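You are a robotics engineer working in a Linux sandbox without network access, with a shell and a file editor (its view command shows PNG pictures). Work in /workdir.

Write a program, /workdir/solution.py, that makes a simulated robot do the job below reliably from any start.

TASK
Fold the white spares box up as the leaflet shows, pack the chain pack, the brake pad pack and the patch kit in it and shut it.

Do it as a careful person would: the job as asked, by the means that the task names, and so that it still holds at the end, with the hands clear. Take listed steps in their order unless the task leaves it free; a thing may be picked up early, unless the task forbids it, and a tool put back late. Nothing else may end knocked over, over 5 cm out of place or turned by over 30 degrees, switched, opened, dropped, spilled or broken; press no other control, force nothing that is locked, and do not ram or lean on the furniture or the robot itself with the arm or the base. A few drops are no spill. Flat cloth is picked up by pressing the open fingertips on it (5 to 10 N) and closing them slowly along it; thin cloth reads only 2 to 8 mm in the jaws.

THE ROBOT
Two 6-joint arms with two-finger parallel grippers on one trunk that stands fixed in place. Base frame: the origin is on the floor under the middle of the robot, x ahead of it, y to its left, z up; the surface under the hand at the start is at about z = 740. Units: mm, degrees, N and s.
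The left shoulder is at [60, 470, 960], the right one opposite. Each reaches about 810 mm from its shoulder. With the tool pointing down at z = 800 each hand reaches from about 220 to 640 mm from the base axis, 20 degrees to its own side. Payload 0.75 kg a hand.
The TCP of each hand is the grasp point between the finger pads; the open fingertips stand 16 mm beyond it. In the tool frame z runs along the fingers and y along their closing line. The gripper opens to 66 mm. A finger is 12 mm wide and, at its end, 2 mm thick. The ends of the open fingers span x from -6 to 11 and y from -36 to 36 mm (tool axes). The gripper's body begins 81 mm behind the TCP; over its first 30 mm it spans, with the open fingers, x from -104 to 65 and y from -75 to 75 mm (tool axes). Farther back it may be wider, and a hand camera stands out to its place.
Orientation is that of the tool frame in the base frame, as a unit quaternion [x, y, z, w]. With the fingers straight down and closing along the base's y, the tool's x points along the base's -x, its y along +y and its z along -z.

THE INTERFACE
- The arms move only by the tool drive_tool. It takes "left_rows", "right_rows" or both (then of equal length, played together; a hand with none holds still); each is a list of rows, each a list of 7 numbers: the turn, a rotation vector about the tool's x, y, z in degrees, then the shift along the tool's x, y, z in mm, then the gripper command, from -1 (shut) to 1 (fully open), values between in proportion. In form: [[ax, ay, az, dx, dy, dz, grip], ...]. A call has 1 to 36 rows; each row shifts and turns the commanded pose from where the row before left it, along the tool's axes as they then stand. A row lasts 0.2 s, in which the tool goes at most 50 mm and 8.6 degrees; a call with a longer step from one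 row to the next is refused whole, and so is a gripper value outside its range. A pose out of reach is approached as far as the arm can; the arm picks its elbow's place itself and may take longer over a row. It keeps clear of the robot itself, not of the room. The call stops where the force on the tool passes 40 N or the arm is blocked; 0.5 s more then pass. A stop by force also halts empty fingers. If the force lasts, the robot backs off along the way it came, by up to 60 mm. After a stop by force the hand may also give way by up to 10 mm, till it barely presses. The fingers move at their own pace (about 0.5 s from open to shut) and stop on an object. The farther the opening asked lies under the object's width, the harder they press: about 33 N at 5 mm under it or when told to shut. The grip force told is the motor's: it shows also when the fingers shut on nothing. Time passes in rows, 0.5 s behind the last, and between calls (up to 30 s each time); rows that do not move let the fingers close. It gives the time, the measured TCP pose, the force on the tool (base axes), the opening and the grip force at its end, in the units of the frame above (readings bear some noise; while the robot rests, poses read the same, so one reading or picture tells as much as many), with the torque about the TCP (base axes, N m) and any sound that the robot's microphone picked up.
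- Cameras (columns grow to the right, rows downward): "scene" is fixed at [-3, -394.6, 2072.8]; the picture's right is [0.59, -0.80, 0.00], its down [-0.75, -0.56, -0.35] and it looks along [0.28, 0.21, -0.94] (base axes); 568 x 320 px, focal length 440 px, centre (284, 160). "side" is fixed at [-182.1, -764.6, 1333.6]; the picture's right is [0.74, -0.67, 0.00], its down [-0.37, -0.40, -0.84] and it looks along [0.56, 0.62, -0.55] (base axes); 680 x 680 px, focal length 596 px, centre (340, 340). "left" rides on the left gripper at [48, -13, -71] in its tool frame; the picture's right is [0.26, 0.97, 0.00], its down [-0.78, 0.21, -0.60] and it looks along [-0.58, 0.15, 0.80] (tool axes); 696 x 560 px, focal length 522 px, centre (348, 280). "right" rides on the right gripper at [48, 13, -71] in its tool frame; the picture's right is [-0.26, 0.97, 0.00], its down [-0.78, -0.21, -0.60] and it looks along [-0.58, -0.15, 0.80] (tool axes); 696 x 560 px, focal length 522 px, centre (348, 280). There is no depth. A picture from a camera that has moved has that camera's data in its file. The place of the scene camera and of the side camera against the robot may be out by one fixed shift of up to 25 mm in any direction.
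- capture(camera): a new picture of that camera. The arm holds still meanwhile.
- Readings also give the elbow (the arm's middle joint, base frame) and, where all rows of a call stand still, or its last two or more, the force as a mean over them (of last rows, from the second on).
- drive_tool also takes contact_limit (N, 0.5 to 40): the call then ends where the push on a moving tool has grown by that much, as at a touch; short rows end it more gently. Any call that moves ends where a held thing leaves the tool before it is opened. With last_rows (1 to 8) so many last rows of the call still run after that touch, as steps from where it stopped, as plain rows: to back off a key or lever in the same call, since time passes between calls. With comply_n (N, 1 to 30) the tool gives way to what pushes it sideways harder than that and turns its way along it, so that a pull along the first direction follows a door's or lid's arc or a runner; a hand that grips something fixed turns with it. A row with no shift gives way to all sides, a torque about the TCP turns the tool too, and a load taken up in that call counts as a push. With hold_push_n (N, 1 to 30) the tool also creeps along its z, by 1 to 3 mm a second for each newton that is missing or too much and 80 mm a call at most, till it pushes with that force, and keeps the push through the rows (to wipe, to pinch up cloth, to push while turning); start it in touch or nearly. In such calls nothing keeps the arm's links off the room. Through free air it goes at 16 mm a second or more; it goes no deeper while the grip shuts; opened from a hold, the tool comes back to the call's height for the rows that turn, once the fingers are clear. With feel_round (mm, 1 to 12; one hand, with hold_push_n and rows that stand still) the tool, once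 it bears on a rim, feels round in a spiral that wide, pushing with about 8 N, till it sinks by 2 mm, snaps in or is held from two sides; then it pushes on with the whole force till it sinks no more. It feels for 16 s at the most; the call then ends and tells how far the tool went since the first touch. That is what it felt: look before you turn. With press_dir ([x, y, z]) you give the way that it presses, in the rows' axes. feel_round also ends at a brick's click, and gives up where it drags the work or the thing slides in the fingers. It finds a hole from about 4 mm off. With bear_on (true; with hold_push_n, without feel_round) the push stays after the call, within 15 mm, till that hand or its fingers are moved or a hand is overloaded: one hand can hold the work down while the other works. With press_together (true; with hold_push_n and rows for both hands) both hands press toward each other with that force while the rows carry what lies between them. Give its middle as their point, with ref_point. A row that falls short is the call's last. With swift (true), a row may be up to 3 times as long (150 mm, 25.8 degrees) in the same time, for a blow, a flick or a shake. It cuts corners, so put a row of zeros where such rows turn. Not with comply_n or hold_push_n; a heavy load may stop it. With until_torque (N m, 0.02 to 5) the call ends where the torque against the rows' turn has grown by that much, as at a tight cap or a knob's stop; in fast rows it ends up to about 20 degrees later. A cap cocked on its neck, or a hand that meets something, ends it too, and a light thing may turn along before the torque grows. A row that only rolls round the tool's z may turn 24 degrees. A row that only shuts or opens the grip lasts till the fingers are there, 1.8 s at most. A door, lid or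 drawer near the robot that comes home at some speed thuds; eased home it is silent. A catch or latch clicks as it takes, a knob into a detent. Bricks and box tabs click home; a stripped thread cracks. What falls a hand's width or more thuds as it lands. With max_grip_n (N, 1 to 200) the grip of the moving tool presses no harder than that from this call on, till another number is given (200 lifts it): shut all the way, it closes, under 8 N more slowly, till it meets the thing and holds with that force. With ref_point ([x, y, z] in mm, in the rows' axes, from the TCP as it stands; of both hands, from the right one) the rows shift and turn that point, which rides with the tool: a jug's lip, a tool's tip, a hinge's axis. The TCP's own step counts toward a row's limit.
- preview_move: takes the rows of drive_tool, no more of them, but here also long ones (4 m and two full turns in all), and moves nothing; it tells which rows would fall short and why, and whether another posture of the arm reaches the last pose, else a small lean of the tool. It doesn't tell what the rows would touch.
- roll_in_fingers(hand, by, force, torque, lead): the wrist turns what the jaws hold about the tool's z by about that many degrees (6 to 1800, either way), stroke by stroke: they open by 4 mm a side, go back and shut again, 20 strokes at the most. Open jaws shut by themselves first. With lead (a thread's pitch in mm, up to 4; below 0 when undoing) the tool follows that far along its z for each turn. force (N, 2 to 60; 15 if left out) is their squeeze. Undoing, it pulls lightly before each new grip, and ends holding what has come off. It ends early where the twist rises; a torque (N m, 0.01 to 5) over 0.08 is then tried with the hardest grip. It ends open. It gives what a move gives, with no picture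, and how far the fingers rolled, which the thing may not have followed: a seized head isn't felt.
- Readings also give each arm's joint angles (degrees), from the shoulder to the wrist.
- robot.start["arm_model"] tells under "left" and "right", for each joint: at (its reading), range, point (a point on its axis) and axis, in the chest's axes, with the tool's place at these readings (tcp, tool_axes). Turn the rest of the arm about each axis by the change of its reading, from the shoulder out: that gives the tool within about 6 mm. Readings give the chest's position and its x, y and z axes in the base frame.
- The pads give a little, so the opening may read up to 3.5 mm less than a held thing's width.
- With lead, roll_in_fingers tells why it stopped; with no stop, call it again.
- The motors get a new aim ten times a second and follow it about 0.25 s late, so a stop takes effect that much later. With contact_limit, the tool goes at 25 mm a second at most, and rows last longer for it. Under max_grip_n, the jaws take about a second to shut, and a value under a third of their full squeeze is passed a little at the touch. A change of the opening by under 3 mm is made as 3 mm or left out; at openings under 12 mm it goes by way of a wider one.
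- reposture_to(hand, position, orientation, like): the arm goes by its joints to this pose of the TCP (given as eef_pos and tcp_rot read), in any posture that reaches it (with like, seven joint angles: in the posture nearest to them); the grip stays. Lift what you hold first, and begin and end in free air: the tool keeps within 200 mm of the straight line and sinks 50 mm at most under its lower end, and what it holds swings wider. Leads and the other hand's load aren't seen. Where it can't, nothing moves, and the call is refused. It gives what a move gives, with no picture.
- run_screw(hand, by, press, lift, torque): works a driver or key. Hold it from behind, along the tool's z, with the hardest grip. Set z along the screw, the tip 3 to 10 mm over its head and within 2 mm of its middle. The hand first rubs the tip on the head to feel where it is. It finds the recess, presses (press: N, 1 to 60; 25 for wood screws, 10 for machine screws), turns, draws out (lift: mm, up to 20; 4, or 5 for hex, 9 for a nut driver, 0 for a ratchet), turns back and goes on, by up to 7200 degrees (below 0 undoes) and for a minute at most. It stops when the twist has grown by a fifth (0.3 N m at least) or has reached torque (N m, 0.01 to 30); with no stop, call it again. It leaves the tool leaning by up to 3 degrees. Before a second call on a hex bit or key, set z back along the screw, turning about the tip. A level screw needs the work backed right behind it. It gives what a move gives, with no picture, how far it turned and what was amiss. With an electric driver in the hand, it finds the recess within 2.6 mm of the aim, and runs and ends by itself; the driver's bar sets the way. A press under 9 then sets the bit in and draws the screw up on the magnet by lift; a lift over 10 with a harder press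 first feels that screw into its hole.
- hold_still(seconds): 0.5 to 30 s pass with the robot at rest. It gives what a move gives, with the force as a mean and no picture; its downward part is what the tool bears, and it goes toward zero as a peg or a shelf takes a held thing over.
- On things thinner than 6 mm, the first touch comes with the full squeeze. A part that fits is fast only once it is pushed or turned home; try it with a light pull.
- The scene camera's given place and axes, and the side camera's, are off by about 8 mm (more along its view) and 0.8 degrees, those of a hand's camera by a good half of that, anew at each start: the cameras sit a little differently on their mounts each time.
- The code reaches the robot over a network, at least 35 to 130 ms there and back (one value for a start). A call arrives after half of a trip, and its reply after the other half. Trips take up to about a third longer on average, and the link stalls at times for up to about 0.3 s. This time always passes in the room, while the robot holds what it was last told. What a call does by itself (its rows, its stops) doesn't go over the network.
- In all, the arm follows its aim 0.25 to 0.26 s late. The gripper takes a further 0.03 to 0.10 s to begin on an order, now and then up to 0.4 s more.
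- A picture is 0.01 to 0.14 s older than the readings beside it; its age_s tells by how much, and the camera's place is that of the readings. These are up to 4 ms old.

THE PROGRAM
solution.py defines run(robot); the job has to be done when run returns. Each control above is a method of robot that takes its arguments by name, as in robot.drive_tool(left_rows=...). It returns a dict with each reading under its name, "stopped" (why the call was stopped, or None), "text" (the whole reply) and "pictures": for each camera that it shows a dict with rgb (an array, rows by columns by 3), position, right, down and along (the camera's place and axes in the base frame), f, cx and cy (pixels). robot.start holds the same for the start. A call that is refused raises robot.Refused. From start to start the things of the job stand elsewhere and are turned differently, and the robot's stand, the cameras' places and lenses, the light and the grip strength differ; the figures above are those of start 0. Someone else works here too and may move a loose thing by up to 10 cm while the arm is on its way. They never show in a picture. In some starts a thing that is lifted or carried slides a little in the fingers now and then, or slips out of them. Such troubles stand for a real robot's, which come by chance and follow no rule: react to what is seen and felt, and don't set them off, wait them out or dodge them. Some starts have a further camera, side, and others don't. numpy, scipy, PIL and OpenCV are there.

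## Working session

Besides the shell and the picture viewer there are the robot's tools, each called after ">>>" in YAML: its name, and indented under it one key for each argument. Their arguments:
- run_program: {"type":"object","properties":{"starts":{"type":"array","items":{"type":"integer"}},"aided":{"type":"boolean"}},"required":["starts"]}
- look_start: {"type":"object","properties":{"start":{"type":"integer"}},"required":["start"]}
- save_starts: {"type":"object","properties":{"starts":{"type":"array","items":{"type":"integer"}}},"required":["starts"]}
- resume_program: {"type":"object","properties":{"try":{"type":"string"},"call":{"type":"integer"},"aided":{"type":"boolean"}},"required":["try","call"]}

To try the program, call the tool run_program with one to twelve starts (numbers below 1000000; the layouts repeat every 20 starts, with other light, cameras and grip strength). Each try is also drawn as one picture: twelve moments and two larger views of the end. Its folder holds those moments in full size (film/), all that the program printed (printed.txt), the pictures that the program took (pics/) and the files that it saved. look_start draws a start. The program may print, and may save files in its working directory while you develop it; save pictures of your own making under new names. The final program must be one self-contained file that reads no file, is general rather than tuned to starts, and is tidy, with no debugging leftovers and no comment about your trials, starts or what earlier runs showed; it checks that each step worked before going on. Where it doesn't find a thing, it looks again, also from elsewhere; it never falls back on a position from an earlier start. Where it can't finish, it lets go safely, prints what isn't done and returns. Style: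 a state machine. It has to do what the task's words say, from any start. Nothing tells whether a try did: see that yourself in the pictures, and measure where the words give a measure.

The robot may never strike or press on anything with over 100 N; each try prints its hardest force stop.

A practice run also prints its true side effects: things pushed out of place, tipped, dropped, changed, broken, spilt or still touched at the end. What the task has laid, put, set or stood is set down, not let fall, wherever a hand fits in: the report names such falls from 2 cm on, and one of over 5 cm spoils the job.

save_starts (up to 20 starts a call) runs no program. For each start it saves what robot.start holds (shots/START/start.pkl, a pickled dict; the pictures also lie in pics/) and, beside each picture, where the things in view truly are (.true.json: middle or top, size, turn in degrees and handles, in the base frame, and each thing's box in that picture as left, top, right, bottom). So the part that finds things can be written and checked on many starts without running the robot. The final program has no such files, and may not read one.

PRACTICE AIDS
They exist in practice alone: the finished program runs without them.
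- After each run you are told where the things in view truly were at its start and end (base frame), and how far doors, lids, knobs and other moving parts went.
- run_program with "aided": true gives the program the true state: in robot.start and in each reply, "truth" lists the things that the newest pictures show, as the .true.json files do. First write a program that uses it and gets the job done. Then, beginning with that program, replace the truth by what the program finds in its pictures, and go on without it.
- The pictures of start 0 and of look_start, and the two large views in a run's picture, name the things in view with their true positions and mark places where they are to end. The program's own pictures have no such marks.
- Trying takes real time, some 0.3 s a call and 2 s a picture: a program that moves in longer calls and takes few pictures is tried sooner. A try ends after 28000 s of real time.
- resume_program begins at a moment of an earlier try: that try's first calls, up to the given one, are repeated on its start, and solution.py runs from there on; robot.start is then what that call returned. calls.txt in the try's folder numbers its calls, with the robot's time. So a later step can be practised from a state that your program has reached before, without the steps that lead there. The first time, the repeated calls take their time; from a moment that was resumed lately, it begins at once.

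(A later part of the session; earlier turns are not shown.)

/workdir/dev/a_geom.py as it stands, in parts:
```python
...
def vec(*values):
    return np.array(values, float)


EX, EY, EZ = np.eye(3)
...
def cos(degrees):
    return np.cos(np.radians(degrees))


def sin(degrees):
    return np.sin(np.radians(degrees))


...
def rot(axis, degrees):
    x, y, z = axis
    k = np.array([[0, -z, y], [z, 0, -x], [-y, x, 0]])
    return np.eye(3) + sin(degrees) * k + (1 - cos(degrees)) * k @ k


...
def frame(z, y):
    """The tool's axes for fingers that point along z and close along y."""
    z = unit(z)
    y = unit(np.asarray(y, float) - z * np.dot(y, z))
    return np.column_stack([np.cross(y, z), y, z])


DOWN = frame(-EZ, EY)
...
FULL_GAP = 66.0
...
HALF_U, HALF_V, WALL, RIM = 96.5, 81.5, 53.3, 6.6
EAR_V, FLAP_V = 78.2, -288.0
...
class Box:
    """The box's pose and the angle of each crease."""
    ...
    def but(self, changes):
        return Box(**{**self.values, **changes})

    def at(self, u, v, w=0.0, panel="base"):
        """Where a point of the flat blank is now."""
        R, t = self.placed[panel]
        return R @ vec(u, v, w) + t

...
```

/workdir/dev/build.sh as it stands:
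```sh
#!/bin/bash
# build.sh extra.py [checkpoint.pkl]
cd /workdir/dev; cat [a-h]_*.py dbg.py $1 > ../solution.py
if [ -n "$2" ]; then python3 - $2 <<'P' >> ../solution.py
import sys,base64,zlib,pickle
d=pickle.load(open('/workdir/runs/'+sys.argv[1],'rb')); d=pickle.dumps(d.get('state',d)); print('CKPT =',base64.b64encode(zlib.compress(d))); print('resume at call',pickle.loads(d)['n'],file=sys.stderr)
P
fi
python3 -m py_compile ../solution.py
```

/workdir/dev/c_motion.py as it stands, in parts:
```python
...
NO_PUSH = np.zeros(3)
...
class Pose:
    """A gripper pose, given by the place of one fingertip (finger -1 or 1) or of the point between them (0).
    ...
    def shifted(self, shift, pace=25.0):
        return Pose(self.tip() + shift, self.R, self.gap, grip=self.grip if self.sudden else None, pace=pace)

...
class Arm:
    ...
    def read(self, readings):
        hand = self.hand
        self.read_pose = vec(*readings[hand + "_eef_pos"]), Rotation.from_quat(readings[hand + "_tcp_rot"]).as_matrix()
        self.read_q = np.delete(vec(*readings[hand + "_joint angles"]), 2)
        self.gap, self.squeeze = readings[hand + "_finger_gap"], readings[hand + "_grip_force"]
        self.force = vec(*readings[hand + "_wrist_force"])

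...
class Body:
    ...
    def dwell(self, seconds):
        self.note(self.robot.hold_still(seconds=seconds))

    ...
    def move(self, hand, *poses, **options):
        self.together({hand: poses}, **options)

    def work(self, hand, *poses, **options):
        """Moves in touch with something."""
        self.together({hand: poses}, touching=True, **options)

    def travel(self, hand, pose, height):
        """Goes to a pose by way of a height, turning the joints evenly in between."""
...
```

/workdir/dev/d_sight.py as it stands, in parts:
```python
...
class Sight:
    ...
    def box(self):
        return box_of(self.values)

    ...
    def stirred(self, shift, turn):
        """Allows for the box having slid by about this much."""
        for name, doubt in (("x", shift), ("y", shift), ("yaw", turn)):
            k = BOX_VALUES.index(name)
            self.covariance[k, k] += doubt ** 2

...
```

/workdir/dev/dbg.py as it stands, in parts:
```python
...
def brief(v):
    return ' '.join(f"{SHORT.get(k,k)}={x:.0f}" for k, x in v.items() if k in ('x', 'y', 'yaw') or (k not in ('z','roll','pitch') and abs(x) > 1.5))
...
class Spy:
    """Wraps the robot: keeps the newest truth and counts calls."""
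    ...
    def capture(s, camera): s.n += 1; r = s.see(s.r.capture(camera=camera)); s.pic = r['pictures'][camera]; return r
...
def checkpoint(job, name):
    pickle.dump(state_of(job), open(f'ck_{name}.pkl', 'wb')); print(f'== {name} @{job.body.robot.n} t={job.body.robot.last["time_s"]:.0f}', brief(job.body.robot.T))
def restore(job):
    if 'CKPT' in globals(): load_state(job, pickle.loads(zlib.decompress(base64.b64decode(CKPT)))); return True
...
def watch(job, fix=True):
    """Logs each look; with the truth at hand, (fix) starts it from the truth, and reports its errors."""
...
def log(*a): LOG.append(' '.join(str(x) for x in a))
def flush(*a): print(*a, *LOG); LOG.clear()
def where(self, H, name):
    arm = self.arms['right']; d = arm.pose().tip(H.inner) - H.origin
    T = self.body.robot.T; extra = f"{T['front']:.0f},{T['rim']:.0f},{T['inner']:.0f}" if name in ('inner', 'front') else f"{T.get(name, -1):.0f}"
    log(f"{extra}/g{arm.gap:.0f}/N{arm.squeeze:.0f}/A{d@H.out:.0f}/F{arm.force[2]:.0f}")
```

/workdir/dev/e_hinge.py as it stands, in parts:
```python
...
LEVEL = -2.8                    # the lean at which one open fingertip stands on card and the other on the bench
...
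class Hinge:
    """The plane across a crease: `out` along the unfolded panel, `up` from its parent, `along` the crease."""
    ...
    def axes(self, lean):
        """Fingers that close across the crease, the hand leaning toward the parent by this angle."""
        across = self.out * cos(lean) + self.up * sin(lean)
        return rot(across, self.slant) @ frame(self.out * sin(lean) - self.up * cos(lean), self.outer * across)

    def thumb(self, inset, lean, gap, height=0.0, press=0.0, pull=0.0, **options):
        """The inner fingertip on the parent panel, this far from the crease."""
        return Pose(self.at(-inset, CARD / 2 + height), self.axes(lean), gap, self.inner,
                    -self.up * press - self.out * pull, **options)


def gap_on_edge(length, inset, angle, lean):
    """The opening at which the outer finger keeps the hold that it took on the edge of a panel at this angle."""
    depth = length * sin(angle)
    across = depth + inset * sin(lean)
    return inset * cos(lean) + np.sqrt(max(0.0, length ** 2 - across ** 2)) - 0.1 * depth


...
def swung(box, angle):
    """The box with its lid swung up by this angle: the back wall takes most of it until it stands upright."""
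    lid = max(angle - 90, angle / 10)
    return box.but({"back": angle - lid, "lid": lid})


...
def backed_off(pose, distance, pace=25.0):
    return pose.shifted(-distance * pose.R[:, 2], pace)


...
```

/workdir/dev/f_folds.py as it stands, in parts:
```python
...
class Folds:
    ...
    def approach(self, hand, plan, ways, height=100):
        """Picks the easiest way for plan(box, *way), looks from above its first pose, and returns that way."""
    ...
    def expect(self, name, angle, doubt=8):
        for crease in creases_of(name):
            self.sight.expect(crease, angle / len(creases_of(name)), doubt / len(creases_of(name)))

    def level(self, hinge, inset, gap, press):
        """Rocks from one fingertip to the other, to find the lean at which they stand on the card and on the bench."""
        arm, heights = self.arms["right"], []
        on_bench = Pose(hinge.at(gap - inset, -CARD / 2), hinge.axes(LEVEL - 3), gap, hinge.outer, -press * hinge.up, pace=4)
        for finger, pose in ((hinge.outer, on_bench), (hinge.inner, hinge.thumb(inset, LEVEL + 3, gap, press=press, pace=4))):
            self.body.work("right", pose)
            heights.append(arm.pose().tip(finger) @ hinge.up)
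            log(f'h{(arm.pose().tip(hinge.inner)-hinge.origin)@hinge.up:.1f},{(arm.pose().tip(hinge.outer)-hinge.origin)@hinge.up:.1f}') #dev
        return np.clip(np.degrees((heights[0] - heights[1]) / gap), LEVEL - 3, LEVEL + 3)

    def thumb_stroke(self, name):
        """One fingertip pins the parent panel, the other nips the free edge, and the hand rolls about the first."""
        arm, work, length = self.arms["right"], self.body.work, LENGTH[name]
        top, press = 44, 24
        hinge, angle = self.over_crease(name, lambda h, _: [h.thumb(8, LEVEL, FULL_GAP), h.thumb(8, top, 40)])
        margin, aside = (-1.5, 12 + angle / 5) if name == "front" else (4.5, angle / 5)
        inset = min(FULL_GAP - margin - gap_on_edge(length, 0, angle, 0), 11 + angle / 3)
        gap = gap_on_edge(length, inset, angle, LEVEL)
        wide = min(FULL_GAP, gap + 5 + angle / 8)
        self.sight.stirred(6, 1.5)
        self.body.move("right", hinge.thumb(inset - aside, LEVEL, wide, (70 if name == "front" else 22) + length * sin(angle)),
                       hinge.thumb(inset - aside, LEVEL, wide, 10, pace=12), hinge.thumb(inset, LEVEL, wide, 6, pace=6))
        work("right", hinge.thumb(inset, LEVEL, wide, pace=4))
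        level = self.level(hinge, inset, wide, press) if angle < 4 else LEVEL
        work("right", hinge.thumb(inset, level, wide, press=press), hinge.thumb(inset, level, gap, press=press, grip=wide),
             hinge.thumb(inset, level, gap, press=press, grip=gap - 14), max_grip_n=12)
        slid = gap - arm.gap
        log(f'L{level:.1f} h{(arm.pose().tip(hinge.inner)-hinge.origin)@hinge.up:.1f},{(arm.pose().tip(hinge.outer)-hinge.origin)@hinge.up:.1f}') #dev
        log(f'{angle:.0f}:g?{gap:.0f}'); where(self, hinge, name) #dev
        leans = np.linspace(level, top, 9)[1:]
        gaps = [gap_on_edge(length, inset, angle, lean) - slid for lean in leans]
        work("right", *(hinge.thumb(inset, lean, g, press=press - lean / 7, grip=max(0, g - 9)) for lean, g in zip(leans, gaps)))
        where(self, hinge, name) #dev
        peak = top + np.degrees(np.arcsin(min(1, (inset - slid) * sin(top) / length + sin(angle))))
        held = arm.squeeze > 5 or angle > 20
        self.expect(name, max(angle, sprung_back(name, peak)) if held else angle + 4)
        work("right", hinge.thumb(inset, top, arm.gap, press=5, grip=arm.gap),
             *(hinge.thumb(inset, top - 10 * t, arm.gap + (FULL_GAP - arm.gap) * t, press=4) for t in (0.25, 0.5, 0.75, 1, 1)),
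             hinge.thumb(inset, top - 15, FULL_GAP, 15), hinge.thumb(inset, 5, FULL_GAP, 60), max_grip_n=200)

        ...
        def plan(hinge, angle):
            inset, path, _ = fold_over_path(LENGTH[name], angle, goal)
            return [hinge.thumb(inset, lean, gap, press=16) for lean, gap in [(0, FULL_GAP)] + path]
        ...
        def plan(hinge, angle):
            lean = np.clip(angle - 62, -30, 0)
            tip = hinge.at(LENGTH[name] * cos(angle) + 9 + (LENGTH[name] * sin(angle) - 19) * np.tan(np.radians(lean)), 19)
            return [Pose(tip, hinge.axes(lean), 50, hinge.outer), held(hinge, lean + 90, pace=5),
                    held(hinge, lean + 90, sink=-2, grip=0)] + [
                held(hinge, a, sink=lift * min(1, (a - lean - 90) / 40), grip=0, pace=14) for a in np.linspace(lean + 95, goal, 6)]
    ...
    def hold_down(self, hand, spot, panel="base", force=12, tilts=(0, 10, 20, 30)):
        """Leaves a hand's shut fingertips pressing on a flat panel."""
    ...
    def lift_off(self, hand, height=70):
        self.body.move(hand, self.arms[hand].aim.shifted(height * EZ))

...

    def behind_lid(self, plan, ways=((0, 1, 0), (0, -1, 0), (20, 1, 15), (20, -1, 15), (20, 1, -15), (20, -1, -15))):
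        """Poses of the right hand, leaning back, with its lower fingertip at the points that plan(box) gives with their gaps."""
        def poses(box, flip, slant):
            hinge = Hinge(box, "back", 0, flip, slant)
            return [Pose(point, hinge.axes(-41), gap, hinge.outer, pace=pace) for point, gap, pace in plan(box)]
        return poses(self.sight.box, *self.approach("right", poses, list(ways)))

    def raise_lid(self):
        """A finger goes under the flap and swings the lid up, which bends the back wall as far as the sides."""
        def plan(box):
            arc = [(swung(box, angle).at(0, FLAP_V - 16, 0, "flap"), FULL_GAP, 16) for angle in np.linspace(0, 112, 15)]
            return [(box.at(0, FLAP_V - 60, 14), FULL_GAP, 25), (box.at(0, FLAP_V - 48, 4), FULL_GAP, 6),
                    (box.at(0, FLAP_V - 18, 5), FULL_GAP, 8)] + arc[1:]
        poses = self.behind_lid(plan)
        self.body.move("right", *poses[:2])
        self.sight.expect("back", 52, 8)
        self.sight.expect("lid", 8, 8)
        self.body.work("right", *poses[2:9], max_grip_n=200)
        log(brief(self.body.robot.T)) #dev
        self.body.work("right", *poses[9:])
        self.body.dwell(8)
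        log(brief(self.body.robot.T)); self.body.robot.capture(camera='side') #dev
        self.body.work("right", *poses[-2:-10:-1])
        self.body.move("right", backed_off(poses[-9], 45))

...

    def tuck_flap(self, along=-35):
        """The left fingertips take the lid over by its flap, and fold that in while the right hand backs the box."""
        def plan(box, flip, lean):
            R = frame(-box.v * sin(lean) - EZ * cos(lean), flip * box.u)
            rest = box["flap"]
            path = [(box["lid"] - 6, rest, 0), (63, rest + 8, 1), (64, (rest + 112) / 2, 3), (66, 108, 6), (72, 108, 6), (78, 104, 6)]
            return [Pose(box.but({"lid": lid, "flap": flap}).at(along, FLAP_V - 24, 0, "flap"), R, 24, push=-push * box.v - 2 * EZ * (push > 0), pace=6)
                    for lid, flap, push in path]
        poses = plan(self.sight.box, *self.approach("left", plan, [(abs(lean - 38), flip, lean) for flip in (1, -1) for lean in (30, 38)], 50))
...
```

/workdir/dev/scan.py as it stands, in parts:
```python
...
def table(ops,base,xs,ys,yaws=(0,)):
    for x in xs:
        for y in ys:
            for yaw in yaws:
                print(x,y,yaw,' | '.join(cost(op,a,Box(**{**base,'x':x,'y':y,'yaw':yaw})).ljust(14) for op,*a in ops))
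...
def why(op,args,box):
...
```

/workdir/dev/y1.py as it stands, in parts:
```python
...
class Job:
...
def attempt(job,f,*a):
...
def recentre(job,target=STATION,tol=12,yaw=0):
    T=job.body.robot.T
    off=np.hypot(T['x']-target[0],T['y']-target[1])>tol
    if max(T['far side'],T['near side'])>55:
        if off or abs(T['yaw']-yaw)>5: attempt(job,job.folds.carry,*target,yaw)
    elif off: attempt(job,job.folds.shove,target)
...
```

>>> resume_program:
  try: "051_start0"
  call: 248
  aided: true

```text
start 0: the program ran to its end; ended at 687 s after 36 calls; force stops 0; side effects: none; picture: runs/052_start0/film.png
truly, at the start (base frame, mm): white spares box middle [374.0, -262.0, 741.0], turned -176.0 degrees; chain pack middle [496.0, 101.0, 759.0], turned -104.0 degrees; white spares box inside top [374.0, -264.0, 743.0], turned -176.0 degrees; brake pad pack middle [411.0, 125.0, 758.0], turned -108.0 degrees; patch kit middle [329.0, 148.0, 758.0], turned -111.0 degrees; spares board middle [411.0, 125.0, 744.0], turned -106.0 degrees; white spares box front wall middle [367.0, -154.0, 741.0], turned to -0.0 degrees (shut 90.0, open 0.0); white spares box left side middle [497.0, -254.0, 741.0], turned to 0.0 degrees (shut 90.0, open 0.0); white spares box back wall middle [381.0, -370.0, 741.0], turned to -0.0 degrees (shut 90.0, open 0.0); white spares box right side middle [251.0, -271.0, 741.0], turned to 0.0 degrees (shut 90.0, open 0.0); white spares box wall top middle [365.0, -124.0, 741.0], turned to -0.0 degrees (shut 90.0, open 0.0); white spares box inner wall middle [363.0, -95.0, 741.0], turned to -0.0 degrees (shut 90.0, open 0.0); white spares box left front ear middle [489.0, -146.0, 741.0], turned to -0.0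 degrees (shut 90.0, open 0.0); white spares box left back ear middle [504.0, -361.0, 741.0], turned to 0.0 degrees (shut 90.0, open 0.0); white spares box right front ear middle [244.0, -163.0, 741.0], turned to -0.0 degrees (shut 90.0, open 0.0); white spares box right back ear middle [259.0, -378.0, 741.0], turned to 0.0 degrees (shut 90.0, open 0.0)
truly, at the end (base frame, mm): white spares box middle [390.0, -131.0, 742.0], turned 161.0 degrees; chain pack middle [496.0, 101.0, 759.0], turned -104.0 degrees; white spares box inside top [389.0, -133.0, 743.0], turned 161.0 degrees; brake pad pack middle [411.0, 125.0, 758.0], turned -108.0 degrees; patch kit middle [329.0, 148.0, 758.0], turned -111.0 degrees; white spares box lid flap middle [289.0, -424.0, 742.0], turned to 0.0 degrees (shut 90.0, open 0.0); white spares box lid middle [321.0, -331.0, 741.0], turned to 0.0 degrees (shut 90.0, open 0.0); white spares box left lid wing middle [426.0, -371.0, 742.0], turned to 0.3 degrees (shut 90.0, open 0.0); white spares box right lid wing middle [214.0, -298.0, 742.0], turned to 0.2 degrees (shut 90.0, open 0.0); white spares box back wall middle [355.0, -234.0, 742.0], turned to -0.0 degrees (shut 90.0, open 0.0); white spares box left back ear middle [427.0, -232.0, 768.0], turned to 80.5 degrees (shut 90.0, open 0.0); white spares box right back ear middle [299.0, -187.0, 768.0], turned to 81.4 degrees (shut 90.0, open 0.0); spares board middle [411.0, 125.0, 744.0], turned -106.0 degrees; white spares box left side middle [481.0, -163.0, 768.0], turned to 90.0 degrees (shut 90.0, open 0.0); white spares box right side middle [299.0, -100.0, 768.0], turned to 89.9 degrees (shut 90.0, open 0.0); white spares box wall top middle [415.0, -57.0, 795.0], turned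 to 87.8 degrees (shut 90.0, open 0.0)
truly, parts that move: white spares box front wall turns from 90 (shut) to 0 (open) degrees: -0 at the start, -0 to 89.5 on the way, 89.5 at the end; white spares box left side turns from 90 (shut) to 0 (open) degrees: 0 at the start, 0 to 90 on the way, 90 at the end; white spares box back wall turns from 90 (shut) to 0 (open) degrees: -0 at the start, -0.1 to -0 on the way, -0 at the end; white spares box right side turns from 90 (shut) to 0 (open) degrees: 0 at the start, 0 to 89.9 on the way, 89.9 at the end; white spares box wall top turns from 90 (shut) to 0 (open) degrees: -0 at the start, -0 to 87.8 on the way, 87.8 at the end; white spares box inner wall turns from 90 (shut) to 0 (open) degrees: -0 at the start, -0 to 91.4 on the way, 91.4 at the end; white spares box left front ear turns from 90 (shut) to 0 (open) degrees: -0 at the start, -0 to -0 on the way, -0 at the end; white spares box left back ear turns from 90 (shut) to 0 (open) degrees: 0 at the start, 0 to 80.5 on the way, 80.5 at the end
far far wing -> 0.0 [111 17 -1 0 ] 
  0.3 g54.9 N10 A-11.2,2.0 B43.6,-0.5 [ 3.1  1.1 18.8] x393 
  2.3 g54.9 N10 A-10.9,2.1 B44.0,1.2 [ 3.3 -0.3 18.9] x393 
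  4.7 g54.6 N10 A-10.8,1.7 B43.8,2.6 [ 3.9 -0.3 17. ] x393 
  7.4 g54.6 N10 A-11.3,1.7 B43.3,4.7 [ 5.5  0.8 15.7] x393 
  11.4 g54.2 N10 A-11.1,2.0 B42.8,8.1 [ 5.8 -0.6 16.8] x393 
  14.9 g54.2 N10 A-11.0,2.3 B42.4,11.1 [ 5.2  0.4 16.1] x393
far far wing -> 0.3 [112 17 -1 0 ] 
  0.9 g55.3 N16 A-10.8,1.9 B44.5,-0.2 [ 3.4  0.1 16.6] x392 
  2.9 g55.3 N15 A-10.9,2.1 B44.4,1.5 [ 4.1  0.9 16.5] x392 
  4.9 g54.9 N15 A-10.3,1.8 B44.6,2.8 [ 4.   0.  15.3] x392 
  7.5 g54.9 N16 A-9.8,2.5 B45.0,5.6 [ 4.   0.3 16. ] x392 
  0.3 g44.1 N0 A-6.0,2.4 B37.8,7.2 [ 3.9 -1.1 11.8] x391 
  0.3 g40.6 N0 A-5.8,2.5 B34.3,8.7 [ 2.4  0.6 14.9] x391
far flap -> 0.0 [57 0 -1 0 ] 
  0.1 g54.2 N9 A-8.9,1.4 B45.2,-1.1 [-4.6 -2.8 30.2] x388 
  2.0 g54.2 N10 A-8.9,1.5 B45.2,0.6 [-2.8 -1.6 28.6] x388 
  4.8 g53.9 N10 A-8.8,1.6 B45.1,2.8 [-3.6 -2.6 25.3] x388 
  7.1 g53.9 N10 A-8.7,1.7 B45.1,4.7 [-3.6 -1.4 23.5] x388 
  10.9 g53.5 N10 A-8.5,1.7 B44.7,7.6 [-4.3 -3.2 27.4] x388 
  14.3 g53.5 N10 A-8.8,2.2 B44.1,10.7 [-4.1 -1.2 23. ] x388
```

```bash
cd /workdir/dev; python3 - <<'P'
import re
s=open('f_folds.py').read()
a=s.index('    def level(self'); b=s.index('    def thumb_stroke')
s=s[:a]+s[b:]
a=s.index('        work("right", hinge.thumb(inset, LEVEL, wide, pace=4))'); b=s.index('        gaps = [gap_on_edge(length, inset, angle, lean) - slid')
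s=s[:a]+'''        work("right", hinge.thumb(inset, LEVEL, wide, pace=4), hinge.thumb(inset, LEVEL, wide, press=press))
        log(f'F{arm.force[2]:.0f}') #dev
        press += np.clip(27 - arm.force[2], -8, 10)
        work("right", hinge.thumb(inset, LEVEL, gap, press=press, grip=wide), hinge.thumb(inset, LEVEL, gap, press=press, grip=gap - 14),
             max_grip_n=12)
        slid = gap - arm.gap
        log(f'{angle:.0f}:g?{gap:.0f}'); where(self, hinge, name) #dev
        leans = np.r_[np.linspace(LEVEL, 14, 7)[1:], np.linspace(14, top, 6)[1:]]
'''+s[b:]
s=s.replace("top, press = 44, 24","top, press = 44, 22")
s=s.replace("press=press - lean / 7, grip","press=press - lean / 6, grip")
a=s.index('        def plan(box):\n            arc = [(swung'); b=s.index('        poses = self.behind_lid(plan)\n        self.body.move("right", *poses[:2])')
s=s[:a]+'''        def plan(box):
            bent = box.but({"flap": max(55, box["flap"] + 22)})
            arc = [(swung(bent, angle).at(0, FLAP_V - 24, 0, "flap"), FULL_GAP, 16) for angle in np.linspace(0, 112, 15)]
            return [(box.at(0, FLAP_V - 62, 14), FULL_GAP, 25), (box.at(0, FLAP_V - 48, 4), FULL_GAP, 6),
                    (box.but({"flap": bent["flap"] - 12}).at(0, FLAP_V - 16, 0, "flap"), FULL_GAP, 8)] + arc[1:]
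'''+s[b:]
open('f_folds.py','w').write(s)
P
cat y0.py > y1.py; cat >> y1.py <<'P'
def run(robot):
    job=Job(Spy(robot)); watch(job); r=job.body.robot; F=job.folds
    restore(job); T=r.T
    for name,place,yaw,up in (('far wing',vec(400,-140),-18,88),('near wing',vec(400,-140),6,88),('flap',vec(380,-140),0,0)):
        recentre(job,place,25,yaw)
        for k in range(7):
            if T[name]<(36 if up else 25): attempt(job,F.thumb_stroke,name)
            elif T[name]<up: attempt(job,F.fold_over,name,160)
        checkpoint(job,name.replace(' ',''))
    recentre(job,vec(345,-125),10,-3)
    job.body.travel('right',Pose(vec(330,-430,900),DOWN,66),880)
    checkpoint(job,'flaps')
    try:
        F.hold_down('left',(0,20),tilts=(20,25)); checkpoint(job,'held'); F.raise_lid(); F.lift_off('left',100)
    finally: flush()
    checkpoint(job,'raised')
P
./build.sh y1.py 051_start0/look_249.pkl
```

```text
resume at call 248
```

>>> resume_program:
  try: "051_start0"
  call: 248
  aided: true

```text
start 0: the program ran to its end; ended at 905 s after 100 calls; force stops 0; side effects: none; picture: runs/053_start0/film.png
truly, at the start (base frame, mm): white spares box middle [374.0, -262.0, 741.0], turned -176.0 degrees; chain pack middle [496.0, 101.0, 759.0], turned -104.0 degrees; white spares box inside top [374.0, -264.0, 743.0], turned -176.0 degrees; brake pad pack middle [411.0, 125.0, 758.0], turned -108.0 degrees; patch kit middle [329.0, 148.0, 758.0], turned -111.0 degrees; spares board middle [411.0, 125.0, 744.0], turned -106.0 degrees; white spares box front wall middle [367.0, -154.0, 741.0], turned to -0.0 degrees (shut 90.0, open 0.0); white spares box left side middle [497.0, -254.0, 741.0], turned to 0.0 degrees (shut 90.0, open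 0.0); white spares box back wall middle [381.0, -370.0, 741.0], turned to -0.0 degrees (shut 90.0, open 0.0); white spares box right side middle [251.0, -271.0, 741.0], turned to 0.0 degrees (shut 90.0, open 0.0); white spares box wall top middle [365.0, -124.0, 741.0], turned to -0.0 degrees (shut 90.0, open 0.0); white spares box inner wall middle [363.0, -95.0, 741.0], turned to -0.0 degrees (shut 90.0, open 0.0); white spares box left front ear middle [489.0, -146.0, 741.0], turned to -0.0 degrees (shut 90.0, open 0.0); white spares box left back ear middle [504.0, -361.0, 741.0], turned to 0.0 degrees (shut 90.0, open 0.0); white spares box right front ear middle [244.0, -163.0, 741.0], turned to -0.0 degrees (shut 90.0, open 0.0); white spares box right back ear middle [259.0, -378.0, 741.0], turned to 0.0 degrees (shut 90.0, open 0.0)
truly, at the end (base frame, mm): white spares box middle [349.0, -122.0, 741.0], turned 177.0 degrees; chain pack middle [496.0, 101.0, 759.0], turned -104.0 degrees; white spares box inside top [348.0, -124.0, 743.0], turned 177.0 degrees; brake pad pack middle [411.0, 125.0, 758.0], turned -108.0 degrees; patch kit middle [329.0, 148.0, 758.0], turned -111.0 degrees; white spares box wall top middle [352.0, -43.0, 795.0], turned to 87.9 degrees (shut 90.0, open 0.0); white spares box inner wall middle [352.0, -47.0, 769.0], turned to 91.3 degrees (shut 90.0, open 0.0); white spares box front wall middle [352.0, -40.0, 768.0], turned to 89.5 degrees (shut 90.0, open 0.0); white spares box left front ear middle [420.0, -47.0, 768.0], turned to 89.6 degrees (shut 90.0, open 0.0); white spares box right side middle [252.0, -117.0, 768.0], turned to 89.3 degrees (shut 90.0, open 0.0); white spares box left side middle [445.0, -126.0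, 768.0], turned to 89.0 degrees (shut 90.0, open 0.0); white spares box right back ear middle [277.0, -201.0, 768.0], turned to 82.0 degrees (shut 90.0, open 0.0); white spares box left back ear middle [413.0, -208.0, 768.0], turned to 81.3 degrees (shut 90.0, open 0.0); white spares box back wall middle [344.0, -230.0, 743.0], turned to 3.5 degrees (shut 90.0, open 0.0); white spares box lid flap middle [335.0, -418.0, 791.0], turned to 48.5 degrees (shut 90.0, open 0.0); white spares box left lid wing middle [429.0, -335.0, 779.0], turned to 94.3 degrees (shut 90.0, open 0.0)
truly, parts that move: white spares box front wall turns from 90 (shut) to 0 (open) degrees: -0 at the start, -0 to 89.5 on the way, 89.5 at the end; white spares box left side turns from 90 (shut) to 0 (open) degrees: 0 at the start, 0 to 90.1 on the way, 89 at the end; white spares box back wall turns from 90 (shut) to 0 (open) degrees: -0 at the start, -0.1 to 22.2 on the way, 3.5 at the end; white spares box right side turns from 90 (shut) to 0 (open) degrees: 0 at the start, 0 to 90.1 on the way, 89.3 at the end; white spares box wall top turns from 90 (shut) to 0 (open) degrees: -0 at the start, -0 to 87.9 on the way, 87.9 at the end; white spares box inner wall turns from 90 (shut) to 0 (open) degrees: -0 at the start, -0 to 91.4 on the way, 91.3 at the end; white spares box left front ear turns from 90 (shut) to 0 (open) degrees: -0 at the start, -0 to 89.6 on the way, 89.6 at the end; white spares box left back ear turns from 90 (shut) to 0 (open) degrees: 0 at the start, 0 to 81.3 on the way, 81.3 at the end
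thumb far wing -> 2.7 [111 17 -1 0 ] F28 -0:g?56 0/g54/N10/A-10/F15 3/g41/N0/A-9/F14
thumb far wing -> 22.5 [112 17 -1 0 ] F26 3:g?57 3/g56/N10/A-11/F20 53/g45/N5/A-6/F16
thumb far wing -> 45.0 [112 17 -1 0 ] F28 23:g?59 22/g58/N10/A-18/F23 89/g38/N5/A-16/F17
fold_ far wing -> 83.4 [100 17 -1 0 ] a32 pk150 141/g20/N2/A-31/F7
fold_ far wing -> 94.5 [110 17 -1 0 ] a50 pk160 158/g28/N0/A-50/F4
== farwing @281 t=721 x=385 y=-132 yaw=-20 front=90 FS=90 NS=90 rim=88 inner=91 FFE=90 FBE=80 NFE=90 NBE=81 FW=94
carry 400.0 -> x=394 y=-137 yaw=1 front=90 FS=90 NS=90 rim=88 inner=91 FFE=90 FBE=80 NFE=90 NBE=81 FW=94 [15 1 0 1 0 ] <283r NOFIT > g1.8
thumb near wing -> 23.6 [41 -17 -1 0 ] F32 -0:g?56 0/g55/N10/A-11/F28 55/g47/N4/A-7/F16
thumb near wing -> 47.4 [47 -17 -1 0 ] F24 23:g?59 24/g57/N10/A-19/F29 95/g38/N8/A-18/F26
fold_ near wing -> 85.4 [36 -17 -1 0 ] a33 pk150 144/g20/N0/A-31/F13
fold_ near wing -> 94.9 [37 -17 -1 0 ] a50 pk160 159/g27/N0/A-49/F12
== nearwing @313 t=813 x=400 y=-135 yaw=2 front=90 FS=90 NS=90 rim=88 inner=91 FFE=90 FBE=80 NFE=90 NBE=81 FW=94 NW=95
thumb flap -> 24.0 [53 0 -1 0 ] F24 0:g?57 0/g56/N10/A-10/F28 53/g46/N6/A-4/F22
thumb flap -> 48.5 [53 0 -1 0 ] F27 24:g?60 24/g57/N10/A-16/F26 95/g38/N6/A-15/F19
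== flap @327 t=852 x=402 y=-129 yaw=2 front=90 FS=90 NS=90 rim=88 inner=91 FFE=90 FBE=80 NFE=90 NBE=81 FW=94 NW=95 flap=48
carry 345.0 -> x=350 y=-125 yaw=-3 front=90 FS=90 NS=90 rim=88 inner=91 FFE=90 FBE=80 NFE=90 NBE=81 FW=94 NW=95 flap=48 [10 -1 0 -1 0 ] <329r NOFIT > g1.8
== flaps @334 t=870 x=350 y=-125 yaw=-3 front=90 FS=90 NS=90 rim=88 inner=91 FFE=90 FBE=80 NFE=90 NBE=81 FW=94 NW=95 flap=48
== held @338 t=877 x=350 y=-126 yaw=-3 front=90 FS=90 NS=90 rim=88 inner=91 FFE=90 FBE=80 NFE=90 NBE=81 FW=94 NW=95 flap=48
[4 20 0 ] <336l NOFIT > [58 -1 0 ] x=350 y=-126 yaw=-3 front=90 FS=89 back=22 NS=89 rim=88 inner=91 FFE=90 FBE=81 NFE=90 NBE=82 lid=27 FW=94 NW=95 flap=68 x=350 y=-126 yaw=-3 front=90 FS=89 back=4 NS=89 rim=88 inner=91 FFE=90 FBE=81 NFE=90 NBE=82 lid=7 FW=94 NW=95 flap=68
== raised @348 t=905 x=349 y=-122 yaw=-2 front=90 FS=89 back=4 NS=89 rim=88 inner=91 FFE=90 FBE=81 NFE=90 NBE=82 lid=7 FW=94 NW=95 flap=48
```

```bash
cd /workdir/dev
python3 - <<'P'
s=open('f_folds.py').read()
a=s.index('    def behind_lid(self'); b=s.index('    def tuck_flap')
s=s[:a]+'''    def lift_lid(self):
        """A finger goes under the flap and lifts the lid far enough for the hand to get behind it."""
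        def plan(box, flip, slant):
            hinge, bent = Hinge(box, "back", 0, flip, slant), box.but({"flap": max(50, box["flap"] + 20)})
            first = box["back"] + box["lid"]
            points = [(box.at(0, FLAP_V - 62, 14, "lid"), 25), (box.at(0, FLAP_V - 48, 4, "lid"), 6)] + [
                (bent.but({"back": angle / 2, "lid": angle / 2}).at(0, FLAP_V - 14, 0, "flap"), 10) for angle in np.linspace(first, 70, 9)]
            return [Pose(point, hinge.axes(-41), FULL_GAP, hinge.outer, pace=pace) for point, pace in points]
        ways = [(abs(slant), flip, slant) for flip in (1, -1) for slant in (0, 15, -15)]
        poses = plan(self.sight.box, *self.approach("right", plan, ways))
        self.body.move("right", *poses[:2])
        for name in ("back", "lid"):
            self.sight.expect(name, 18, 8)
        self.body.work("right", *poses[2:], max_grip_n=200)
        self.body.dwell(6)
        log(brief(self.body.robot.T)) #dev
        self.body.work("right", *poses[-2:-6:-1])
        self.body.move("right", backed_off(poses[-5], 50))

    def swing_lid(self, goal):
        """The right fingertips, side by side, push the lid up from behind. Returns the poses passed."""
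        def plan(box, lean, flip, turn):
            R = rot(EZ, turn) @ frame(box.v * sin(lean) - EZ * cos(lean), flip * box.u)
            first = box["back"] + box["lid"]
            arc = [swung(box, angle).at(0, FLAP_V + 32, 0, "lid") for angle in np.linspace(first - 8, goal, 12)]
            return [Pose(arc[0] - 65 * box.v, R, 30)] + [Pose(point, R, 30, pace=14) for point in arc]
        ways = [(2 * abs(lean - 55) + abs(turn), lean, flip, turn) for lean in (55, 45, 35) for flip in (1, -1) for turn in (0, -15, -30)]
        poses = plan(self.sight.box, *self.approach("right", plan, ways))
        self.body.move("right", poses[0])
        self.sight.expect("back", min(goal - 10, 89), 3)
        self.sight.expect("lid", max(10, goal - 89), 4)
        self.body.work("right", *poses[1:8], max_grip_n=200)
        log(brief(self.body.robot.T)) #dev
        self.body.work("right", *poses[8:])
        log(brief(self.body.robot.T)); self.body.robot.capture(camera='side') #dev
        return poses

    def raise_lid(self):
        """Holds the back wall upright for a while, so that it stays up."""
        poses = self.swing_lid(112)
        self.body.dwell(8)
        self.sight.expect("back", 52, 8)
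        self.sight.expect("lid", 22, 8)
        self.body.work("right", *poses[-2:-9:-1])
        self.body.move("right", backed_off(poses[-8], 45))

    def stop_in_front(self, along=-35):
        """Stands the left fingertips before the front wall, so that the box can't slide that way."""
        def plan(box, lean, flip):
            return [Pose(box.at(along, HALF_V + 6, 36), frame(-box.v * sin(lean) - EZ * cos(lean), flip * box.u), 24, pace=8)]
        pose, = plan(self.sight.box, *self.approach("left", plan, [(abs(lean - 38), lean, flip) for flip in (1, -1) for lean in (30, 38)]))
        self.body.move("left", backed_off(pose, 30), pose)

'''+s[b:]
open('f_folds.py','w').write(s)
P
cat > /tmp/s.py <<'P'
exec(open('scan.py').read())
base={'front':90,'rim':88,'inner':91,'far side':90,'near side':90,'far wing':95,'near wing':95,'flap':48,'back':18,'lid':18}
table([('lift_lid',),('swing_lid',112),('stop_in_front',)],base,(320,345,380),(-100,-125,-150),(-3,))
base.update(back=54,lid=22)
table([('swing_lid',148)],base,(320,345,380),(-100,-125),(-3,))
why('swing_lid',(148,),Box(**base,x=345,y=-125,yaw=-3))
P
python3 /tmp/s.py
```

```text
320 -100 -3 31 -1 0        | 43 55 1 0      | 19 38 1       
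320 -125 -3 29 -1 0        | 42 55 1 0      | 17 38 1       
320 -150 -3 28 -1 0        | 41 55 1 0      | 15 38 1       
345 -100 -3 29 -1 0        | 39 55 1 0      | 17 38 1       
345 -125 -3 27 -1 0        | 39 55 1 0      | 15 38 1       
345 -150 -3 26 -1 0        | 38 55 1 0      | 14 38 1       
380 -100 -3 26 -1 0        | 35 55 1 0      | 14 38 1       
380 -125 -3 25 -1 0        | 35 55 1 0      | 13 38 1       
380 -150 -3 24 -1 0        | 34 55 1 0      | 12 38 1       
320 -100 -3 43 55 -1 0    
320 -125 -3 44 55 -1 0    
345 -100 -3 40 55 -1 0    
345 -125 -3 40 55 -1 0    
380 -100 -3 35 55 -1 0    
380 -125 -3 36 55 -1 0    
[55, 1, 0] 40 q [-11. -10. 124.  55.  41.  42.] [ 34.  19. 137.  95.  80.  62.]
[55, 1, -15] 52 q [-11. -19. 131.  60.  30.  35.] [ 40.  16. 146. 122.  69.  70.]
[55, 1, -30] 112 q [ -8. -29. 135.  64.  20.  11.] [ 49.  14. 155. 163.  56.  81.]
[55, -1, 0] 40 q [ -11.  -11.  124.   56.   41. -137.] [  34.   19.  137.   94.   80. -117.]
[55, -1, -15] 52 q [ -11.  -20.  130.   60.   30. -144.] [  41.   15.  146.  121.   69. -109.]
[55, -1, -30] 129 q [  -7.  -29.  134.   63.   19. -169.] [ 49.  13. 155. 163.  55. -98.]
[45, 1, 0] 38 q [ -6. -13. 120.  47.  34.  54.] [ 37.  17. 136.  74.  76.  75.]
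[45, 1, -15] 50 q [ -5. -21. 126.  49.  20.  60.] [ 43.  13. 144.  90.  66.  83.]
[45, 1, -30] 154 q [ -1. -29. 129.  48.   7.  41.] [ 49.  12. 151. 133.  54.  98.]
[45, -1, 0] 38 q [  -5.  -13.  119.   47.   34. -125.] [  38.   17.  136.   73.   76. -104.]
[45, -1, -15] 49 q [  -4.  -21.  125.   49.   20. -119.] [ 43.  13. 143.  88.  66. -95.]
[45, -1, -30] 156 q [  -0.  -29.  128.   47.    6. -133.] [ 50.  11. 150. 127.  54. -79.]
[35, 1, 0] 35 q [  0. -15. 115.  37.  33.  67.] [ 41.  16. 134.  49.  74.  98.]
[35, 1, -15] 42 q [  2. -21. 119.  36.  22.  78.] [ 45.  13. 140.  48.  65. 117.]
[35, 1, -30] 95 q [  6. -27. 121.  18.  13.  94.] [ 50.  12. 145.  47.  56. 156.]
[35, -1, 0] 34 q [   1.  -15.  114.   37.   34. -112.] [ 41.  16. 134.  48.  74. -81.]
[35, -1, -15] 42 q [   2.  -21.  118.   36.   22. -100.] [ 45.  13. 140.  47.  65. -62.]
[35, -1, -30] 69 q [  7. -27. 120.  17.  13. -85.] [ 50.  12. 145.  47.  56. -22.]
```

```bash
cd /workdir/dev; cat y0.py > y1.py; cat >> y1.py <<'P'
def run(robot):
    job=Job(Spy(robot)); watch(job); r=job.body.robot; F=job.folds
    restore(job); T=r.T
    try:
        F.lift_lid(); flush(brief(T)); checkpoint(job,'lifted')
        F.raise_lid(); F.lift_off('left',100); flush(); r.capture(camera='scene')
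        checkpoint(job,'raised')
        F.stop_in_front(); F.swing_lid(148); flush()
        checkpoint(job,'lowered')
        F.tuck_flap()
    finally: flush()
P
./build.sh y1.py 053_start0/ck_held.pkl
```

```text
resume at call 338
```

>>> resume_program:
  try: "053_start0"
  call: 338
  aided: true

```text
start 0: the program ran to its end; ended at 976 s after 49 calls; force stops 0; side effects: none; picture: runs/054_start0/film.png
truly, at the start (base frame, mm): white spares box middle [374.0, -262.0, 741.0], turned -176.0 degrees; chain pack middle [496.0, 101.0, 759.0], turned -104.0 degrees; white spares box inside top [374.0, -264.0, 743.0], turned -176.0 degrees; brake pad pack middle [411.0, 125.0, 758.0], turned -108.0 degrees; patch kit middle [329.0, 148.0, 758.0], turned -111.0 degrees; spares board middle [411.0, 125.0, 744.0], turned -106.0 degrees; white spares box front wall middle [367.0, -154.0, 741.0], turned to -0.0 degrees (shut 90.0, open 0.0); white spares box left side middle [497.0, -254.0, 741.0], turned to 0.0 degrees (shut 90.0, open 0.0); white spares box back wall middle [381.0, -370.0, 741.0], turned to -0.0 degrees (shut 90.0, open 0.0); white spares box right side middle [251.0, -271.0, 741.0], turned to 0.0 degrees (shut 90.0, open 0.0); white spares box wall top middle [365.0, -124.0, 741.0], turned to -0.0 degrees (shut 90.0, open 0.0); white spares box inner wall middle [363.0, -95.0, 741.0], turned to -0.0 degrees (shut 90.0, open 0.0); white spares box left front ear middle [489.0, -146.0, 741.0], turned to -0.0 degrees (shut 90.0, open 0.0); white spares box left back ear middle [504.0, -361.0, 741.0], turned to 0.0 degrees (shut 90.0, open 0.0); white spares box right front ear middle [244.0, -163.0, 741.0],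 turned to -0.0 degrees (shut 90.0, open 0.0); white spares box right back ear middle [259.0, -378.0, 741.0], turned to 0.0 degrees (shut 90.0, open 0.0)
truly, at the end (base frame, mm): white spares box middle [341.0, -15.0, 747.0], turned 178.0 degrees; chain pack middle [496.0, 101.0, 759.0], turned -104.0 degrees; white spares box inside top [341.0, -17.0, 748.0], turned 178.0 degrees; brake pad pack middle [411.0, 125.0, 758.0], turned -108.0 degrees; patch kit middle [329.0, 148.0, 758.0], turned -111.0 degrees; white spares box lid flap middle [329.0, -301.0, 814.0], turned to 49.5 degrees (shut 90.0, open 0.0); white spares box right back ear middle [270.0, -92.0, 768.0], turned to 88.9 degrees (shut 90.0, open 0.0); white spares box lid middle [332.0, -221.0, 768.0], turned to 19.8 degrees (shut 90.0, open 0.0); white spares box right lid wing middle [242.0, -214.0, 788.0], turned to 94.8 degrees (shut 90.0, open 0.0); white spares box right side middle [244.0, -12.0, 773.0], turned to 89.5 degrees (shut 90.0, open 0.0); white spares box left back ear middle [405.0, -98.0, 769.0], turned to 88.9 degrees (shut 90.0, open 0.0); white spares box wall top middle [344.0, 60.0, 804.0], turned to 87.9 degrees (shut 90.0, open 0.0); white spares box back wall middle [336.0, -123.0, 742.0], turned to 3.6 degrees (shut 90.0, open 0.0); white spares box left lid wing middle [423.0, -221.0, 788.0], turned to 94.3 degrees (shut 90.0, open 0.0); white spares box inner wall middle [344.0, 58.0, 778.0], turned to 91.3 degrees (shut 90.0, open 0.0); white spares box front wall middle [345.0, 65.0, 778.0], turned to 89.5 degrees (shut 90.0, open 0.0)
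truly, parts that move: white spares box front wall turns from 90 (shut) to 0 (open) degrees: -0 at the start, -0 to 89.5 on the way, 89.5 at the end; white spares box left side turns from 90 (shut) to 0 (open) degrees: 0 at the start, 0 to 90.1 on the way, 89.2 at the end; white spares box back wall turns from 90 (shut) to 0 (open) degrees: -0 at the start, -0.1 to 20.3 on the way, 3.6 at the end; white spares box right side turns from 90 (shut) to 0 (open) degrees: 0 at the start, 0 to 90.1 on the way, 89.5 at the end; white spares box wall top turns from 90 (shut) to 0 (open) degrees: -0 at the start, -0 to 87.9 on the way, 87.9 at the end; white spares box inner wall turns from 90 (shut) to 0 (open) degrees: -0 at the start, -0 to 91.4 on the way, 91.3 at the end; white spares box left front ear turns from 90 (shut) to 0 (open) degrees: -0 at the start, -0 to 89.6 on the way, 89.6 at the end; white spares box left back ear turns from 90 (shut) to 0 (open) degrees: 0 at the start, 0 to 96.7 on the way, 88.9 at the end
x=350 y=-126 yaw=-3 front=90 FS=89 back=6 NS=90 rim=88 inner=91 FFE=90 FBE=81 NFE=90 NBE=82 lid=23 FW=94 NW=95 flap=49 [43 -1 0 ] x=350 y=-126 yaw=-3 front=90 FS=89 back=20 NS=90 rim=88 inner=91 FFE=90 FBE=81 NFE=90 NBE=82 lid=50 FW=94 NW=95 flap=53
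== lifted @345 t=899 x=350 y=-126 yaw=-3 front=90 FS=89 back=6 NS=90 rim=88 inner=91 FFE=90 FBE=81 NFE=90 NBE=82 lid=23 FW=94 NW=95 flap=49
[38 55 1 0 ] x=354 y=-120 yaw=-2 front=90 FS=89 back=20 NS=90 rim=88 inner=91 FFE=90 FBE=81 NFE=90 NBE=82 lid=67 FW=94 NW=95 flap=49 x=354 y=-120 yaw=-2 front=90 FS=89 back=17 NS=90 rim=88 inner=91 FFE=90 FBE=94 NFE=90 NBE=94 lid=90 FW=94 NW=95 flap=64
== raised @356 t=926 x=353 y=-118 yaw=-1 front=90 FS=89 back=3 NS=90 rim=88 inner=91 FFE=90 FBE=89 NFE=90 NBE=89 lid=47 FW=94 NW=95 flap=49
[15 38 1 ] [45 55 1 0 ] x=351 y=-122 yaw=-1 front=90 FS=89 back=3 NS=90 rim=88 inner=91 FFE=90 FBE=92 NFE=90 NBE=91 lid=92 FW=94 NW=95 flap=60 x=351 y=-122 yaw=-0 front=90 FS=89 back=3 NS=90 rim=88 inner=91 FFE=90 FBE=96 NFE=90 NBE=96 lid=95 FW=94 NW=95 flap=99
== lowered @365 t=943 x=351 y=-122 yaw=-0 front=90 FS=89 back=3 NS=90 rim=88 inner=91 FFE=90 FBE=96 NFE=90 NBE=96 lid=95 FW=94 NW=95 flap=99
[19 1 38 ] 
 1 x=351 y=-122 yaw=-0 front=90 FS=89 back=3 NS=90 rim=88 inner=91 FFE=90 FBE=97 NFE=90 NBE=96 lid=95 FW=94 NW=95 flap=99 [-0.5 -0.7  1.2] [-2.  -2.9  5.6]  
 2 x=341 y=-11 yaw=-2 tilt=13 front=90 FS=89 back=4 NS=90 rim=88 inner=91 FFE=90 FBE=89 NFE=90 NBE=89 lid=23 FW=94 NW=95 flap=60 [-1.   0.6  1.3] [-1.6 -2.2  2.6]  
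 3 x=341 y=-11 yaw=-2 tilt=13 front=90 FS=89 back=4 NS=90 rim=88 inner=91 FFE=90 FBE=89 NFE=90 NBE=89 lid=23 FW=94 NW=95 flap=60 [-2.5  3.6  1.5] [-2.2 -2.   2.9]  
 4 x=341 y=-10 yaw=-2 tilt=12 front=90 FS=89 back=4 NS=90 rim=88 inner=91 FFE=90 FBE=89 NFE=90 NBE=89 lid=22 FW=94 NW=95 flap=60 [ 0.9 -1.3  2.4] [-1.6 -2.1  2.7]  
 5 x=341 y=-9 yaw=-2 tilt=10 front=90 FS=89 back=4 NS=90 rim=88 inner=91 FFE=90 FBE=89 NFE=90 NBE=89 lid=20 FW=94 NW=95 flap=60 [-0.1  0.  -2.7] [-1.4 -1.3  2.9]  
 6 x=341 y=-7 yaw=-2 tilt=4 front=90 FS=89 back=4 NS=90 rim=88 inner=91 FFE=90 FBE=89 NFE=90 NBE=89 lid=14 FW=94 NW=95 flap=59 [-0.1 -0.3  1.4] [-0.7 -0.1  1.5]  
 7 x=341 y=-15 yaw=-2 tilt=4 front=90 FS=89 back=4 NS=90 rim=88 inner=91 FFE=90 FBE=89 NFE=90 NBE=89 lid=20 FW=94 NW=95 flap=50 [ 1.7 -2.  -2.9] [ 1.1 -0.2 -3. ]
```

```bash
cd /workdir/dev
python3 - <<'P'
s=open('f_folds.py').read()
a=s.index('    def swing_lid(self')
s=s[:a]+'''    def from_behind(self, path):
        """Poses of the right hand behind the box, fingertips side by side, for the points and pushes of path(box)."""
        def plan(box, lean, flip, turn):
            R = rot(EZ, turn) @ frame(box.v * sin(lean) - EZ * cos(lean), flip * box.u)
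            return [Pose(point, R, 30, push=push, pace=12) for point, push in path(box)]
        ways = [(2 * abs(lean - 52) + abs(turn) + 20 * (flip < 0), lean, flip, turn)
                for lean in (52, 44) for flip in (1, -1) for turn in (0, -15)]
        return plan(self.sight.box, *self.approach("right", plan, ways))

    def raise_back(self):
        """Swings the lid upright and then pushes at its foot, since the back wall's crease is the stiffer one."""
        def path(box):
            def on_lid(back, lid, height, off=0.0):
                return box.but({"back": back, "lid": lid}).at(0, -HALF_V - WALL - height, -off, "lid")
            swing = [on_lid(*angles, 118) for angles in np.linspace((box["back"], box["lid"] - 10), (max(16, box["back"]), 66), 5)]
            points = [swing[0] - 65 * box.v, *swing, on_lid(16, 64, 20, 6)]
            return [(point, NO_PUSH) for point in points] + [
                (on_lid(back, max(82 - back, 36), 20), 8 * (box.v * cos(38 - 0.55 * back) + EZ * sin(38 - 0.55 * back)))
                for back in np.linspace(16, 90, 8)]
        poses = self.from_behind(path)
        self.body.move("right", poses[0])
        self.sight.expect("back", 52, 8)
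        self.sight.expect("lid", 36, 8)
        self.sight.stirred(5, 2)
        self.body.work("right", *poses[1:7], max_grip_n=200)
        log(brief(self.body.robot.T)); self.body.robot.capture(camera='side') #dev
        self.body.work("right", *poses[7:11])
        log('\\n', brief(self.body.robot.T)) #dev
        self.body.work("right", *poses[11:])
        self.body.dwell(8)
        log('\\n', brief(self.body.robot.T)); self.body.robot.capture(camera='side') #dev
        self.body.work("right", *(pose.shifted(0) for pose in poses[-2:-6:-1]))
        self.body.move("right", backed_off(poses[-5], 45))

    def stop_in_front(self, along=-35):
        """Stands the left fingertips before the front wall, so that the box can't slide that way."""
        def plan(box, lean, flip):
            return [Pose(box.at(along, HALF_V + 6, 36), frame(-box.v * sin(lean) - EZ * cos(lean), flip * box.u), 24, pace=8)]
        pose, = plan(self.sight.box, *self.approach("left", plan, [(abs(lean - 38), lean, flip) for flip in (1, -1) for lean in (30, 38)]))
        self.body.move("left", backed_off(pose, 30), pose)

    def stand_back_wall(self):
        """Pushes the back wall upright against the ears, and leaves the right hand there."""
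        def path(box):
            arc = [(box.but({"back": back}).at(0, -HALF_V - 40, -3, "back"), 7 * (box.v * sin(back) + EZ * cos(back)) * (back > box["back"]))
                   for back in np.linspace(box["back"] - 10, 90, 6)]
            return [(arc[0][0] - 40 * box.v + 10 * EZ, NO_PUSH)] + arc
        poses = self.from_behind(path)
        self.body.move("right", poses[0])
        self.sight.expect("back", 88, 3)
        self.sight.stirred(3, 1.5)
        self.body.work("right", *poses[1:], max_grip_n=200)
        log(brief(self.body.robot.T)); self.body.robot.capture(camera='side') #dev

'''+s[s.index('    def tuck_flap'):]
open('f_folds.py','w').write(s)
P
cat y0.py > y1.py; cat >> y1.py <<'P'
def run(robot):
    job=Job(Spy(robot)); watch(job); r=job.body.robot; F=job.folds
    restore(job); T=r.T
    try:
        F.raise_back(); F.lift_off('left',100); flush(); r.capture(camera='scene')
        checkpoint(job,'raised')
        if T['back']<35: return
        F.stop_in_front(); F.stand_back_wall(); flush()
        checkpoint(job,'stood')
    finally: flush()
P
./build.sh y1.py 054_start0/ck_lifted.pkl
```

```text
resume at call 345
```

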